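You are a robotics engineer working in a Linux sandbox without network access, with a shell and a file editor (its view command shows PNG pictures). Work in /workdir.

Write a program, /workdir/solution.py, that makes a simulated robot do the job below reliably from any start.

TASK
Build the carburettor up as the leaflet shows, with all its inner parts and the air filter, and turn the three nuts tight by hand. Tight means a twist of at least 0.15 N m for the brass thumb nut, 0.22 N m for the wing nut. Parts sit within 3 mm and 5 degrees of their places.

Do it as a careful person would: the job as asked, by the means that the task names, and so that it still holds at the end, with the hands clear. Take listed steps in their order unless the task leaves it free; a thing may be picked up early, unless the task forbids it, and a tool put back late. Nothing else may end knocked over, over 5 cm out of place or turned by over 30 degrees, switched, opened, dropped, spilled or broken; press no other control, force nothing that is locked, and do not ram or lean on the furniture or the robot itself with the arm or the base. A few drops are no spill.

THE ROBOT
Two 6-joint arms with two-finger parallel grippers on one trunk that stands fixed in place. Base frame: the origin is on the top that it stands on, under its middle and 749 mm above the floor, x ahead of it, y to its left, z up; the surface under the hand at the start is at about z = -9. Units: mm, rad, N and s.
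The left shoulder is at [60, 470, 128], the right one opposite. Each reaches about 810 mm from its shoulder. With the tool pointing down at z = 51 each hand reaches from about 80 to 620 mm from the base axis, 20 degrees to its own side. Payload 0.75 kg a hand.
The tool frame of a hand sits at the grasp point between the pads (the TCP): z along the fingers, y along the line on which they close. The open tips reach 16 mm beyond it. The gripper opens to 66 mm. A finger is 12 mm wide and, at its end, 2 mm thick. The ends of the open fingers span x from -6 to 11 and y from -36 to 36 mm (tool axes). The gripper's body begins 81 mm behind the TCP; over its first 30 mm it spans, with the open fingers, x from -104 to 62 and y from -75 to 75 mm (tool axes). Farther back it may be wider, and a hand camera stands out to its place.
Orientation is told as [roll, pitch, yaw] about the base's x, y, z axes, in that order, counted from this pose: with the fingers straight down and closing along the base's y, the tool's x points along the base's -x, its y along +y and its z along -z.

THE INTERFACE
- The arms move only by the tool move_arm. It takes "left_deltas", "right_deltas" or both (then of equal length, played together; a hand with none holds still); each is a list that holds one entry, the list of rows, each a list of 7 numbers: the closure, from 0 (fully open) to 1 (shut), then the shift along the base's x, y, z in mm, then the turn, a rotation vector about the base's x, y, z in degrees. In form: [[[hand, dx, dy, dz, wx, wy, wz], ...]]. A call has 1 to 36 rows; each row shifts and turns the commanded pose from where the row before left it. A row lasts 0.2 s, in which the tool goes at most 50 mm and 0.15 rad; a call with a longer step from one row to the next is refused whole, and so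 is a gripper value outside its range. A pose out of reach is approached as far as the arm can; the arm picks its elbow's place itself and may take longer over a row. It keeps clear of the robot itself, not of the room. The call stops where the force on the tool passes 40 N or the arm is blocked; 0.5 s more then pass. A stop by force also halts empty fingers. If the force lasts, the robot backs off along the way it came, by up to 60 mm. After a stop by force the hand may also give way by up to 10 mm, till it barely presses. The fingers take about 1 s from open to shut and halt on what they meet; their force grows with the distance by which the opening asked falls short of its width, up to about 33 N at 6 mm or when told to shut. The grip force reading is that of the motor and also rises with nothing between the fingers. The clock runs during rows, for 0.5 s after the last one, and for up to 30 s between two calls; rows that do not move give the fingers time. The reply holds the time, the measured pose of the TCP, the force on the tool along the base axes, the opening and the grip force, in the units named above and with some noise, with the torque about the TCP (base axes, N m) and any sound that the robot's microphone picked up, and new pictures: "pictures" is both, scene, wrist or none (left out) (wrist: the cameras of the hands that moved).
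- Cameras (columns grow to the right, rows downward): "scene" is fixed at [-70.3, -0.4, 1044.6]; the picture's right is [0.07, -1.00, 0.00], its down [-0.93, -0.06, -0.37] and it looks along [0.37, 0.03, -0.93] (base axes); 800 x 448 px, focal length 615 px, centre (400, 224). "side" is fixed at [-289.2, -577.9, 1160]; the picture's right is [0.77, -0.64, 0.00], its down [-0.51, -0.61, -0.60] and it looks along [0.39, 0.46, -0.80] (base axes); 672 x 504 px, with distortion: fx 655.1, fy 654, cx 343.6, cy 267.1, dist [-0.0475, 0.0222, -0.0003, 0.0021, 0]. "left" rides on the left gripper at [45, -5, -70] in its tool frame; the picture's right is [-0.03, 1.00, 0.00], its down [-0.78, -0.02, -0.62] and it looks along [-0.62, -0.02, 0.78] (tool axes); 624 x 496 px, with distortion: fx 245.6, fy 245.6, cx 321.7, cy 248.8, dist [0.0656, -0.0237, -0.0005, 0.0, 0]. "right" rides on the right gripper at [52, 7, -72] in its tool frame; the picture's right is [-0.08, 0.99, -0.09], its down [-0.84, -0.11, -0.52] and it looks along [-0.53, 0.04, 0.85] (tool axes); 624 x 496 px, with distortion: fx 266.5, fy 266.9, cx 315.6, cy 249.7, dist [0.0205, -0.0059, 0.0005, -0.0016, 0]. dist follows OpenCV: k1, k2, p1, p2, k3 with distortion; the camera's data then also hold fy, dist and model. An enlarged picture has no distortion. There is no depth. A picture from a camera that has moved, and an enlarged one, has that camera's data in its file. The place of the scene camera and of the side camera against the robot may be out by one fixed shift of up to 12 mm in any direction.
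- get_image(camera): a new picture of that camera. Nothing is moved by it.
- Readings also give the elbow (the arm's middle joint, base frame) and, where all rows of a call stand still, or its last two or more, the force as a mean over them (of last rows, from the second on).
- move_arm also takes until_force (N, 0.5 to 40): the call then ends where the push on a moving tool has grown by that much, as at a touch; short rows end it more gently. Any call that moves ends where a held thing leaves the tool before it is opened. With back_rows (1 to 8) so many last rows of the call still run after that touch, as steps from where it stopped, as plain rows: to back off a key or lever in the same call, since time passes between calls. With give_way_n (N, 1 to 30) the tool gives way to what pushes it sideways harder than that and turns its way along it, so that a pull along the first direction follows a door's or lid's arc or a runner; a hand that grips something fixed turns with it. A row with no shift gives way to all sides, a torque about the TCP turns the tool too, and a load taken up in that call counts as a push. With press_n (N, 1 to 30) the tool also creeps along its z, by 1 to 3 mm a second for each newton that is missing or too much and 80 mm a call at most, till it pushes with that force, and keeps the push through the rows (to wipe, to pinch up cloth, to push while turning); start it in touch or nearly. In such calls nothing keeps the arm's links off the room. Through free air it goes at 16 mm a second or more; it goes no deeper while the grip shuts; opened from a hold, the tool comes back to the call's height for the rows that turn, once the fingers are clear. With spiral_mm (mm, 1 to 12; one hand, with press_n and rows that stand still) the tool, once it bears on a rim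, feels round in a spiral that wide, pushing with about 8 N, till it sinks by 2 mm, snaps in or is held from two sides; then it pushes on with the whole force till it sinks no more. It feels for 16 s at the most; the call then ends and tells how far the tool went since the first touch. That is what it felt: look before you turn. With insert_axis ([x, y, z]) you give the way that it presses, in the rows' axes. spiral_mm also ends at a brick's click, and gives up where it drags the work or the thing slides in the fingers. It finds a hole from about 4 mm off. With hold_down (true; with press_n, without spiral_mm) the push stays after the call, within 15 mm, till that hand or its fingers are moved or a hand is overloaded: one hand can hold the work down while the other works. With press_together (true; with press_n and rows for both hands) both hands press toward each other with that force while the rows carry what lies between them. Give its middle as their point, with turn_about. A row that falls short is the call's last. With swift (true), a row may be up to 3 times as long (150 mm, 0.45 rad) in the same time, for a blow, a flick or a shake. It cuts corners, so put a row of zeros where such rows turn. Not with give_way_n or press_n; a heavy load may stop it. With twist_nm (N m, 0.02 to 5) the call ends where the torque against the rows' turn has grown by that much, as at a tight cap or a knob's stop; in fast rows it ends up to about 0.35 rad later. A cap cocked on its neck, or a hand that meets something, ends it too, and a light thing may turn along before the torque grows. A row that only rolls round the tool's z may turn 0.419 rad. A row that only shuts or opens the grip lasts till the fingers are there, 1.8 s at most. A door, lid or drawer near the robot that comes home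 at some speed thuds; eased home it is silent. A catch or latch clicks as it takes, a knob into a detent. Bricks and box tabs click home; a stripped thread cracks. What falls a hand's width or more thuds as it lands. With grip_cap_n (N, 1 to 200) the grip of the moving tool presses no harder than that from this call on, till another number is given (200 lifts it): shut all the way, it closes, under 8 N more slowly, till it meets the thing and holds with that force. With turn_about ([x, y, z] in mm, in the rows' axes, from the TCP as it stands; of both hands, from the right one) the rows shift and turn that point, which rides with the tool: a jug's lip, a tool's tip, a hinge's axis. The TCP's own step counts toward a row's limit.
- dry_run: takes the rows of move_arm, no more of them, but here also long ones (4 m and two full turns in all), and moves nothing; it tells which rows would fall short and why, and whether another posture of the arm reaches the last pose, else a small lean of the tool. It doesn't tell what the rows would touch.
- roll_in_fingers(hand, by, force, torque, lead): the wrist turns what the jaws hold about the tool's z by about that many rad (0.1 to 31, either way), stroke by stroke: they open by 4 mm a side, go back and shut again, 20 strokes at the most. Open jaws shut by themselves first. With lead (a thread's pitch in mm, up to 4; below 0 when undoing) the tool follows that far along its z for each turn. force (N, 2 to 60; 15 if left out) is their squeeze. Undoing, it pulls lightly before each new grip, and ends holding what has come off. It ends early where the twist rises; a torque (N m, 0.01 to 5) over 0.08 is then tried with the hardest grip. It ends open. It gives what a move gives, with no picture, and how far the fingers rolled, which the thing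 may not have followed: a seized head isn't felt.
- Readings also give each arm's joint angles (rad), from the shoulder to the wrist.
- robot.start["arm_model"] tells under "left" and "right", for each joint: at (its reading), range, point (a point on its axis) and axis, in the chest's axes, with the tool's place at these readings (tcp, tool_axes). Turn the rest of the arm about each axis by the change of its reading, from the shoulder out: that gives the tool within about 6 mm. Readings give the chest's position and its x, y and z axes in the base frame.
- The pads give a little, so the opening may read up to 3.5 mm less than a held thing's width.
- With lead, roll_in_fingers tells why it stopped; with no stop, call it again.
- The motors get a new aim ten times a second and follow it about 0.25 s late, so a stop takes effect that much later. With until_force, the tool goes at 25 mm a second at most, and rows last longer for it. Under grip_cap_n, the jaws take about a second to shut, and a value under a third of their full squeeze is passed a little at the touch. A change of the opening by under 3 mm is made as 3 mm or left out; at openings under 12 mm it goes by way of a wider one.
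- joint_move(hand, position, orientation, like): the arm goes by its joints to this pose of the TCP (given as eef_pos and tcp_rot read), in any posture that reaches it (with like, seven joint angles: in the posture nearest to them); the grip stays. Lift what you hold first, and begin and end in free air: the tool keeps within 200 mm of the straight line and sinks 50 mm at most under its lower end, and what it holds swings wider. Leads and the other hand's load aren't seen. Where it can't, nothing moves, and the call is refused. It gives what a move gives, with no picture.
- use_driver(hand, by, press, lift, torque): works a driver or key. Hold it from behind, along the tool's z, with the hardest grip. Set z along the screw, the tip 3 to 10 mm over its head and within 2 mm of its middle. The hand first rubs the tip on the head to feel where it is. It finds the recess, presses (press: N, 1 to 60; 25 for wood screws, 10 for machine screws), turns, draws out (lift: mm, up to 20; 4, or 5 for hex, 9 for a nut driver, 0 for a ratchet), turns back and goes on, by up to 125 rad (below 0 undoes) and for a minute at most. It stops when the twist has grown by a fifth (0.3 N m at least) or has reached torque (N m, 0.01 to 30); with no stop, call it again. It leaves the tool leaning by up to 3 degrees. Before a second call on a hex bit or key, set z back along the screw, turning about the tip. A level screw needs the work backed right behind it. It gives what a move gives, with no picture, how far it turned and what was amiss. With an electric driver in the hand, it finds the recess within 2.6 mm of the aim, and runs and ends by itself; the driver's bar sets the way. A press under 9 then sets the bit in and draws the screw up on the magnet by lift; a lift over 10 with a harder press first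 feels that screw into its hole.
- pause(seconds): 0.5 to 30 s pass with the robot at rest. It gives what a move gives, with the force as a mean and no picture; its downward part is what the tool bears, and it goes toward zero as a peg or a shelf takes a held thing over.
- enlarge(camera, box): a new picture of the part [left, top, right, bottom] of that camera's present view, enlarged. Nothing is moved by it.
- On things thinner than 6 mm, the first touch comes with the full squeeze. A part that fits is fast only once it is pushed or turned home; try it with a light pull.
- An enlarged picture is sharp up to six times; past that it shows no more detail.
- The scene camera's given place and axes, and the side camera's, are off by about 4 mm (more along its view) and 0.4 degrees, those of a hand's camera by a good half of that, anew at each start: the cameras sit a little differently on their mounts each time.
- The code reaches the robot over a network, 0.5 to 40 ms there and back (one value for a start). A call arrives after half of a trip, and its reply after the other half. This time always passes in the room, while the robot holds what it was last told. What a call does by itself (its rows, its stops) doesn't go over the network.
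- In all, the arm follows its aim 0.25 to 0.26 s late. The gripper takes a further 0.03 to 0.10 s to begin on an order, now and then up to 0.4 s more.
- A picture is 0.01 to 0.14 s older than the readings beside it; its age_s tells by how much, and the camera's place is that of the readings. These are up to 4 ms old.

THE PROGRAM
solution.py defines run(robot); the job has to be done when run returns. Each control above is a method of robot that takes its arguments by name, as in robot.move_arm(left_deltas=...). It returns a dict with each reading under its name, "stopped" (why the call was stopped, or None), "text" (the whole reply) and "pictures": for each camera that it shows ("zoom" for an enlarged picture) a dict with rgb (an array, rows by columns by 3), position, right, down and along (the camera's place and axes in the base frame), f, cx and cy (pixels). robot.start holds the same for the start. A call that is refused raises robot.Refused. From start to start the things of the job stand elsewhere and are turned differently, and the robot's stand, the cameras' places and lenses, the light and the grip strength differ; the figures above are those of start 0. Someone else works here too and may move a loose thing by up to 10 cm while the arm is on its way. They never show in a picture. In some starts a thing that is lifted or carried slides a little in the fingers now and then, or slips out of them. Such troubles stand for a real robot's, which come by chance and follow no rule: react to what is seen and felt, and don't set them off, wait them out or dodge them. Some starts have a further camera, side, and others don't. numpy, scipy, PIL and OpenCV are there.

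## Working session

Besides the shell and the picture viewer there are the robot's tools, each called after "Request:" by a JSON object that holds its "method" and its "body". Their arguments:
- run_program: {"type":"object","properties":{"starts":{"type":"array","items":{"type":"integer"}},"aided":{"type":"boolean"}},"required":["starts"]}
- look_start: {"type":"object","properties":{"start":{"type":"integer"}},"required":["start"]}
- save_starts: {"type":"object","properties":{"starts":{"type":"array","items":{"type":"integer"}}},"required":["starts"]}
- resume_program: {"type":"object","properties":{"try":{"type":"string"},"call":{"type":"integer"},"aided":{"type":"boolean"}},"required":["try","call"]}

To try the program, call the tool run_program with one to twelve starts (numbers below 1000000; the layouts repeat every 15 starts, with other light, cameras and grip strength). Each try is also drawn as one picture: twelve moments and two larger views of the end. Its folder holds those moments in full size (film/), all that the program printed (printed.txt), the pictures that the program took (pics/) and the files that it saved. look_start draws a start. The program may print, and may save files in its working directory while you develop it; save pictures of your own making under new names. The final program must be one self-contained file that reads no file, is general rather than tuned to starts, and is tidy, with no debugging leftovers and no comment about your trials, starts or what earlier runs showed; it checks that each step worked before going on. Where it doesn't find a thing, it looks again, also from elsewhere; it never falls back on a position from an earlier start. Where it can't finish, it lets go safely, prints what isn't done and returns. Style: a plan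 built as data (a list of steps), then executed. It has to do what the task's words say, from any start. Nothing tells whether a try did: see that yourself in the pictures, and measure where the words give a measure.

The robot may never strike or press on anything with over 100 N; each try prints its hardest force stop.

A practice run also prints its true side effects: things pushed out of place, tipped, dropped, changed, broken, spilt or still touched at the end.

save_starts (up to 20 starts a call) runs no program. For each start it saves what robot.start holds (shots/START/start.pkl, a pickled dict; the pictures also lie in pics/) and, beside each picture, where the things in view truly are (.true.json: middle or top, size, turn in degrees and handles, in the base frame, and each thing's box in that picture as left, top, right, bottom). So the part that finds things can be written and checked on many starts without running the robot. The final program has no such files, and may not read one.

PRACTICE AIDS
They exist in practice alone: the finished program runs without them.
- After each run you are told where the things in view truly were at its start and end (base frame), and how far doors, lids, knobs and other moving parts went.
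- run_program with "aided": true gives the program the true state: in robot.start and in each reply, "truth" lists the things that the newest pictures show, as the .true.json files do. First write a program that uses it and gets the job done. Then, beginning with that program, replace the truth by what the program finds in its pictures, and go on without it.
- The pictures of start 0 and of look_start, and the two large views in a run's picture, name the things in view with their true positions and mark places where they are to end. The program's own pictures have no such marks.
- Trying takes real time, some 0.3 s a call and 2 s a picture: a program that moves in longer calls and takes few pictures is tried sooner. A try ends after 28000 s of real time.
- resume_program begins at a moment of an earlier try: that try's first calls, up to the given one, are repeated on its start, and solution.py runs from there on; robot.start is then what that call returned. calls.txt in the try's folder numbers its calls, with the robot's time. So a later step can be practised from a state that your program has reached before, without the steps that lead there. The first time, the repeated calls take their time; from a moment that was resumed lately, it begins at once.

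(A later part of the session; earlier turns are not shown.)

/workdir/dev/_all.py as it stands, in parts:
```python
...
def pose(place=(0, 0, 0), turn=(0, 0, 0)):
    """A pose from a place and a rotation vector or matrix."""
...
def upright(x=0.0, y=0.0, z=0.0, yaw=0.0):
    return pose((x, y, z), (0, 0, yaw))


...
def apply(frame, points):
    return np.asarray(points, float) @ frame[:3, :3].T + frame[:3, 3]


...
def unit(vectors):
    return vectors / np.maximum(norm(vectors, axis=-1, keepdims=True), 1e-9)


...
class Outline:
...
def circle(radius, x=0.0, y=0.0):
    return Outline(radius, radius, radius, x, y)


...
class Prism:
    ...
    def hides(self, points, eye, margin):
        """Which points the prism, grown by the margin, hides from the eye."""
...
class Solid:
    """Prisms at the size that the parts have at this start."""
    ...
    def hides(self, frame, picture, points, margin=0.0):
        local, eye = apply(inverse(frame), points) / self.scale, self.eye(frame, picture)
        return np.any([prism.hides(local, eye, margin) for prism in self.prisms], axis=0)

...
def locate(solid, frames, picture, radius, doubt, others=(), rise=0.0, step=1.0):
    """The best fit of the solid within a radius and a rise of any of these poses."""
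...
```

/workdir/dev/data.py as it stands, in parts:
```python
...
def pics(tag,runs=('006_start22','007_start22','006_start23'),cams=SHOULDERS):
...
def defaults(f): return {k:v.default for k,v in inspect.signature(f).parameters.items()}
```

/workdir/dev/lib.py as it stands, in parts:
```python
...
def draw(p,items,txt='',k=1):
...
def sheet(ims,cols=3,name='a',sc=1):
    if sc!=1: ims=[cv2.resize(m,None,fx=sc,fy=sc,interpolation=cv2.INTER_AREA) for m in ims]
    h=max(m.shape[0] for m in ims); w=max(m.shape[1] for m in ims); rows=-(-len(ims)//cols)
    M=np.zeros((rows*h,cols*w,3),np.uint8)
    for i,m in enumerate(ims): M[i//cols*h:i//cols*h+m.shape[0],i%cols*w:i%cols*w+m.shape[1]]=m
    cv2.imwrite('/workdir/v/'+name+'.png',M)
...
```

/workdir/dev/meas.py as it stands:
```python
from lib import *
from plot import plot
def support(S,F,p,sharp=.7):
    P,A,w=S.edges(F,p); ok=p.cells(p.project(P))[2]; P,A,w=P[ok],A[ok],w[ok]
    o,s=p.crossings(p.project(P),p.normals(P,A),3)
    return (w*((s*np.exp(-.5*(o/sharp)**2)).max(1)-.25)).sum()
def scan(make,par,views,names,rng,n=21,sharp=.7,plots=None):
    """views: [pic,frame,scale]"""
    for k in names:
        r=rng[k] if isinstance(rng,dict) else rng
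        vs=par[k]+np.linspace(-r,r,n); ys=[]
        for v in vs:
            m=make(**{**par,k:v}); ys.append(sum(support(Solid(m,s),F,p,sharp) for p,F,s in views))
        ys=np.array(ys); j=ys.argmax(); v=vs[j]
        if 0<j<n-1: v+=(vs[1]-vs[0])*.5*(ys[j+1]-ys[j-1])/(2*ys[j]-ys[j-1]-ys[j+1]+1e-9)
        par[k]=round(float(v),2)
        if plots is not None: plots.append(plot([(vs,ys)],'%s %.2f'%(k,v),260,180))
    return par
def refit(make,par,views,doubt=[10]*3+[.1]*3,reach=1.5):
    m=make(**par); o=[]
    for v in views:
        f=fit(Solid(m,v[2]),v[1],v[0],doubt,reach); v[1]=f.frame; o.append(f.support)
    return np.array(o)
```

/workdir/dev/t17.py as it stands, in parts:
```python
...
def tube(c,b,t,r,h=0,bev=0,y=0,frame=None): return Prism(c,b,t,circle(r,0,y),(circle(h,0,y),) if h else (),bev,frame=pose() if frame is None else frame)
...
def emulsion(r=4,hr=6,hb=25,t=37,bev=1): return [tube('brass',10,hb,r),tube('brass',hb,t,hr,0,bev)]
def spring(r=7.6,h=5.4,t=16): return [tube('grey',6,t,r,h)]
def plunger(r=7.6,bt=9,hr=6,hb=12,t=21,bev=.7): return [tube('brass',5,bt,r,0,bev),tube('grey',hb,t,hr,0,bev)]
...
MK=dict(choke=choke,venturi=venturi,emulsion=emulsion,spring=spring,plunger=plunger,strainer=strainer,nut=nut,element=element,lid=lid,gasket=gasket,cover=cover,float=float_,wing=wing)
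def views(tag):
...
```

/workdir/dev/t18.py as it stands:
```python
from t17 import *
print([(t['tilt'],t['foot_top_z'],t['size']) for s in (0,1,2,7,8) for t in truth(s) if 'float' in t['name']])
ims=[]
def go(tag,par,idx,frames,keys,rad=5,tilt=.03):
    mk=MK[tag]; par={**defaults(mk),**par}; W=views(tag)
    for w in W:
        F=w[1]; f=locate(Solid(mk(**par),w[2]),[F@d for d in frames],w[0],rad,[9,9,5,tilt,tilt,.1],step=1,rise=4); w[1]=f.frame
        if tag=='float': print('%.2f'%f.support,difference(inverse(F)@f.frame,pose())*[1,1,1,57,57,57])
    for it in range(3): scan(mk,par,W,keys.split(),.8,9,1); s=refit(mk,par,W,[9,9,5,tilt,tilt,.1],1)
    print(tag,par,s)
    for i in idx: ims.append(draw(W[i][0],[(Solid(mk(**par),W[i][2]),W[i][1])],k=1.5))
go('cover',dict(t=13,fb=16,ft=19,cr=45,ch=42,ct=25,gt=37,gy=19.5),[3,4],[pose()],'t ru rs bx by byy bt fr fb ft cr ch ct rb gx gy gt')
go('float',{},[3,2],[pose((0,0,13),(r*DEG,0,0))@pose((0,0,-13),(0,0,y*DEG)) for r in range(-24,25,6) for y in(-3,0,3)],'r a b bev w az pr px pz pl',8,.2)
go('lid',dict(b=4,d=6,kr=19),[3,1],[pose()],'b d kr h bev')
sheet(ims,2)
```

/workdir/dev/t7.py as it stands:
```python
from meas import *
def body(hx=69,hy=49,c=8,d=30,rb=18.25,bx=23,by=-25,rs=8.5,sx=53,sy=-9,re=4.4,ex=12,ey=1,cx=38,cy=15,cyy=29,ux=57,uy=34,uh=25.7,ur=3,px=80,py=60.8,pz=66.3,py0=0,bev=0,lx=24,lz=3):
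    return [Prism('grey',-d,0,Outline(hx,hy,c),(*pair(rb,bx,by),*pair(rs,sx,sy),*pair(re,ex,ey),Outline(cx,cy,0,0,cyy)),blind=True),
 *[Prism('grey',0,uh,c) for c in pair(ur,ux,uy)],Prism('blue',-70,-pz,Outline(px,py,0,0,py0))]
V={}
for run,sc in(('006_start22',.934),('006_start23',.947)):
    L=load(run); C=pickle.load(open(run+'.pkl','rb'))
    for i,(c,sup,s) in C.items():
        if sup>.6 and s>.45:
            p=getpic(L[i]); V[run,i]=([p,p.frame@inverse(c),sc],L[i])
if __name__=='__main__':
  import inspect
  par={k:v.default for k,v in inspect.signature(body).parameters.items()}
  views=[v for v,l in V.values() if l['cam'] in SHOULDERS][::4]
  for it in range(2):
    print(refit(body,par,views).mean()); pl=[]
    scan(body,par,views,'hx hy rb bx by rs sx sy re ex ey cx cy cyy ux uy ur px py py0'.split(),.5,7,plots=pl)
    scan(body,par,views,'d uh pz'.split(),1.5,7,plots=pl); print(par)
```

View /workdir/v/a.png

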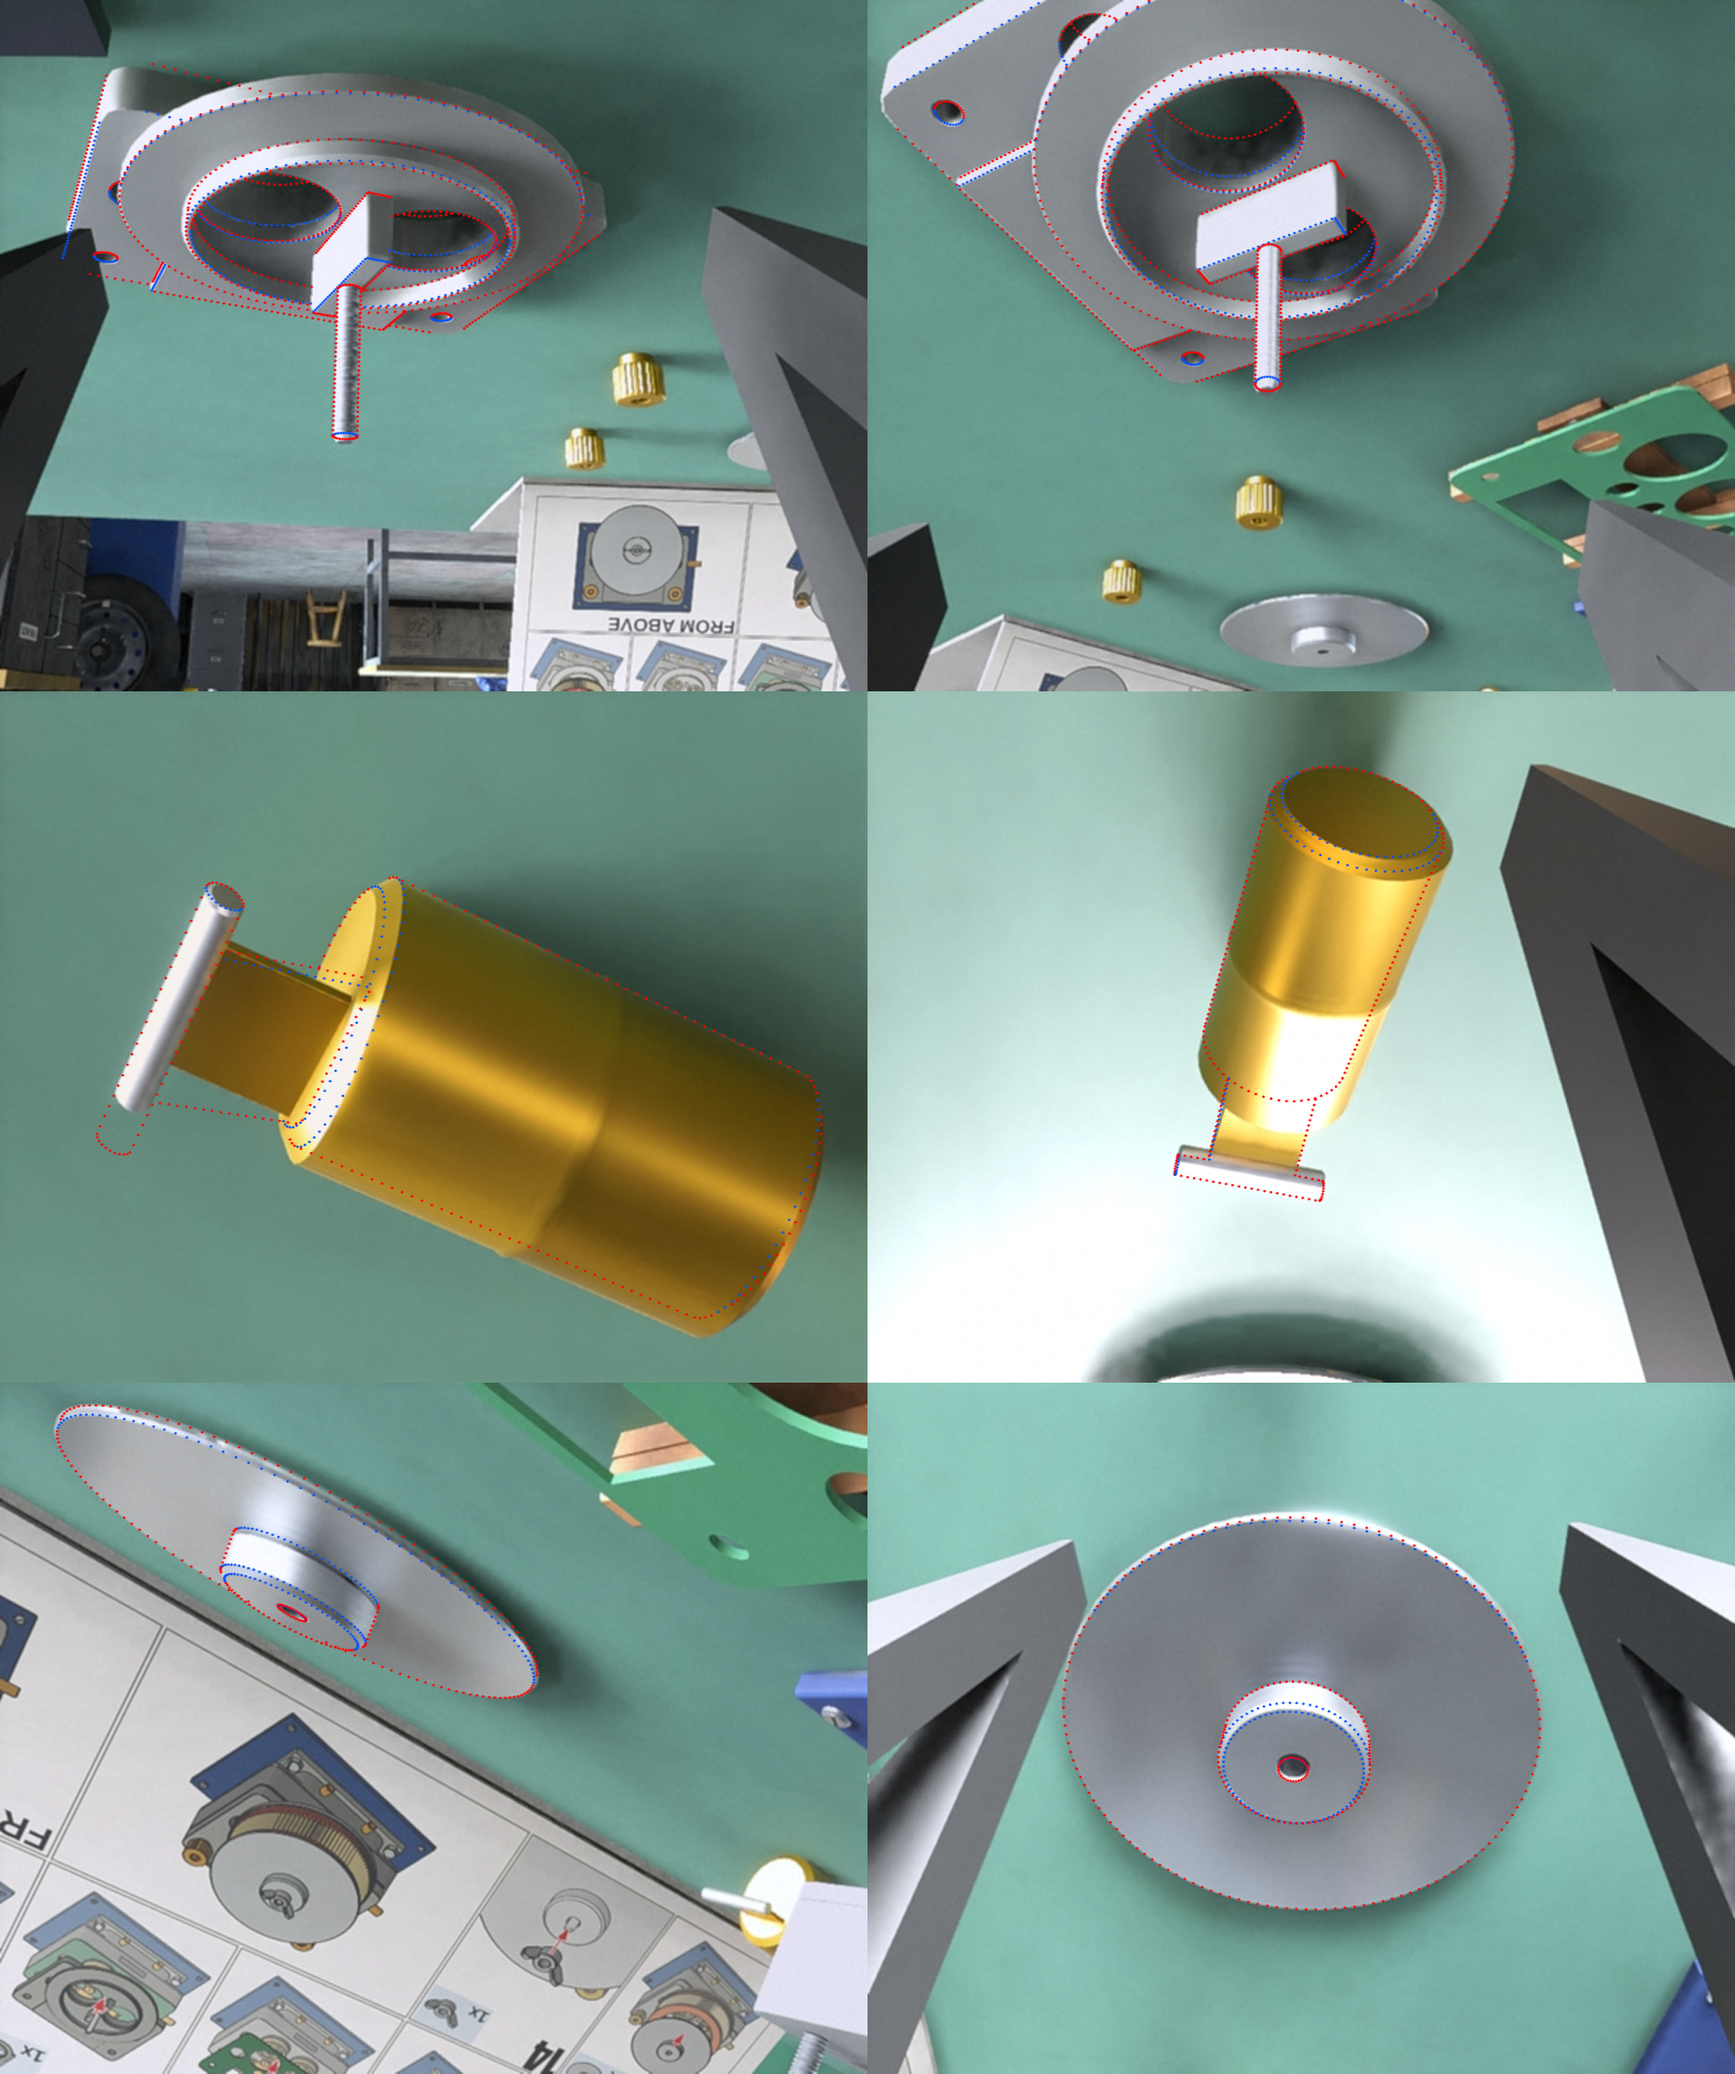

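```bash
cd /workdir/dev && python - <<'E'
s=open('t18.py').read()
s=s[:s.index("go('cover'")].replace(",k=1.5","")+'''
def fl(r=13.2,a=-36,b=16,bev=1.5,z=17.5,w=8,az=26,pr=2,px=34,pz=27,pl=13): 
    return [tube('brass',a,b,r,0,bev,frame=pose((0,0,z),(0,np.pi/2,0))),Prism('brass',az-1.5,az,Outline((px-b)/2,w,0,(px+b)/2,0)),tube('grey',-pl,pl,pr,frame=pose((px,0,pz),(np.pi/2,0,0)))]
MK['float']=fl
W=views('float'); par=defaults(fl)
for it in range(3):
    for w in W: w[1]=locate(Solid(fl(**par),w[2]),[w[1]],w[0],3,[9,9,.5,.003,.003,.1]).frame
    scan(fl,par,W,'a b z az px pz w pl'.split(),3,19,1.5)
go('float',par,[3,2,4],[pose()],'r a b bev w az pr px pz pl',4,.02)
def rack(hx=68,hy=13,t=9,fx=80,ft=4,e1=-55,e2=-19,sp=19,pl=57,re=4.6,rs=8.5,rp=8.5,cx=0): return [Prism('wood',0,ft,Outline(fx,hy,0,cx)),Prism('wood',ft,t,Outline(hx,hy,0,cx),(circle(re,e1),circle(re,e2),circle(rs,sp),circle(rp,pl))),*[Prism(q.colour,q.bottom,q.top,q.outline,q.holes,q.bevel,frame=upright(x,0,4)) for m,x in((emulsion(),e1),(emulsion(),e2),(spring(7.75,5.65),sp),(plunger(),pl)) for q in m]]
W=[]
for tag,x in(('plunger',57),('spring',19),('emulsion',-19)):
    for w in views(tag):
        w[1]=locate(Solid(MK[tag](),w[2]),[w[1]],w[0],3,[9,9,.5,.003,.003,.001]).frame@upright(-x*w[2],0,-4*w[2]); W.append(w)
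par=defaults(rack)
for r in(4,1.5,.6):
    scan(rack,par,W,'hx hy t fx ft e1 e2 sp'.split(),r,15,1.5); scan(rack,par,W,'re rs rp'.split(),.6,7); s=refit(rack,par,W,[3,3,.5,.003,.003,.02],1.5)
print(par,s)
for i in(3,7): ims.append(draw(W[i][0],[(Solid(rack(**par),W[i][2]),W[i][1])]))
class Ch:
    def __init__(s,sc,lx,lz,fz): s.sc=sc; s.e=[((lx,14,-lz),(lx,44,-lz)),((38.2,14,-lz),(38.2,44,-lz)),((lx,13.9,-lz),(38,13.9,-lz)),((lx,44.1,-lz),(38,44.1,-lz)),((lx,14,-fz),(lx,44,-fz)),((-38.2,14,-fz),(-38.2,44,-fz)),((-38,13.9,-fz),(lx,13.9,-fz)),((-38,44.1,-fz),(lx,44.1,-fz))]
    def edges(s,F,p):
        P=apply(F,s.sc*np.concatenate([np.linspace(*e,20) for e in s.e])); A=np.repeat([unit(np.subtract(b,a)) for a,b in s.e],20,0)@F[:3,:3].T
        k=~Solid([Prism('',-30,0,Outline(69,49,8),(Outline(38.3,15.2,0,0,29),))],s.sc).hides(F,p,P); return P[k],A[k],np.ones(k.sum())
from t7 import body
W=[(p,locate(Solid(body(),C.scale),[C.body],p,2,[3,3,3,.01,.01,.01]).frame,C.scale) for p,l,C,s in pics('body')]; par=dict(lx=22,lz=4,fz=28)
for k in 'lx lz lx lz fz'.split():
    vs=par[k]+np.linspace(-4,4,33); par[k]=vs[np.argmax([sum(support(Ch(s,**{**par,k:v}),F,p,1.2) for p,F,s in W) for v in vs])]
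print(par); ims.append(draw(W[1][0],[(Ch(W[1][2],**par),W[1][1])]))
sheet(ims,3)
'''
open('t19.py','w').write(s)
E
python t19.py
```

```text
[(0, [-9.0, 21.0], [72.0, 27.0, 31.0]), (0, [-7.0, 22.0], [67.0, 25.0, 29.0]), (0, [-7.0, 22.0], [70.0, 26.0, 30.0]), (0, [-6.0, 23.0], [68.0, 25.0, 29.0]), (0, [-7.0, 22.0], [69.0, 26.0, 29.0])]
0.65 [ 1.22  0.12 -0.49  0.13  0.85 -0.31]
0.78 [ 3.38  1.85  2.39  0.06 -0.15 -0.46]
0.72 [-3.55  0.8   3.61  1.88  3.29  0.26]
0.64 [ 2.02 -2.09 -0.46 -0.26  0.09 -0.13]
0.60 [-0.41  0.1  -0.1   0.86  0.29  0.49]
float {'r': 13.33, 'a': -35.86, 'b': 18.19, 'bev': 1.94, 'z': 17.77, 'w': 7.61, 'az': 26.09, 'pr': 2.0, 'px': 33.86, 'pz': 26.62, 'pl': 12.89} [0.71 0.82 0.78 0.69 0.61]
{'hx': 72.01, 'hy': 14.69, 't': 9.72, 'fx': 81.42, 'ft': 4.54, 'e1': -55.04, 'e2': -18.99, 'sp': 19.04, 'pl': 57, 're': 4.98, 'rs': 8.53, 'rp': 8.87, 'cx': 0} [0.87 0.86 0.92 0.77 0.82 0.75 0.83 0.74 0.7  0.75 0.7 ]
{'lx': np.float64(20.75), 'lz': np.float64(0.0), 'fz': np.float64(25.25)}
```

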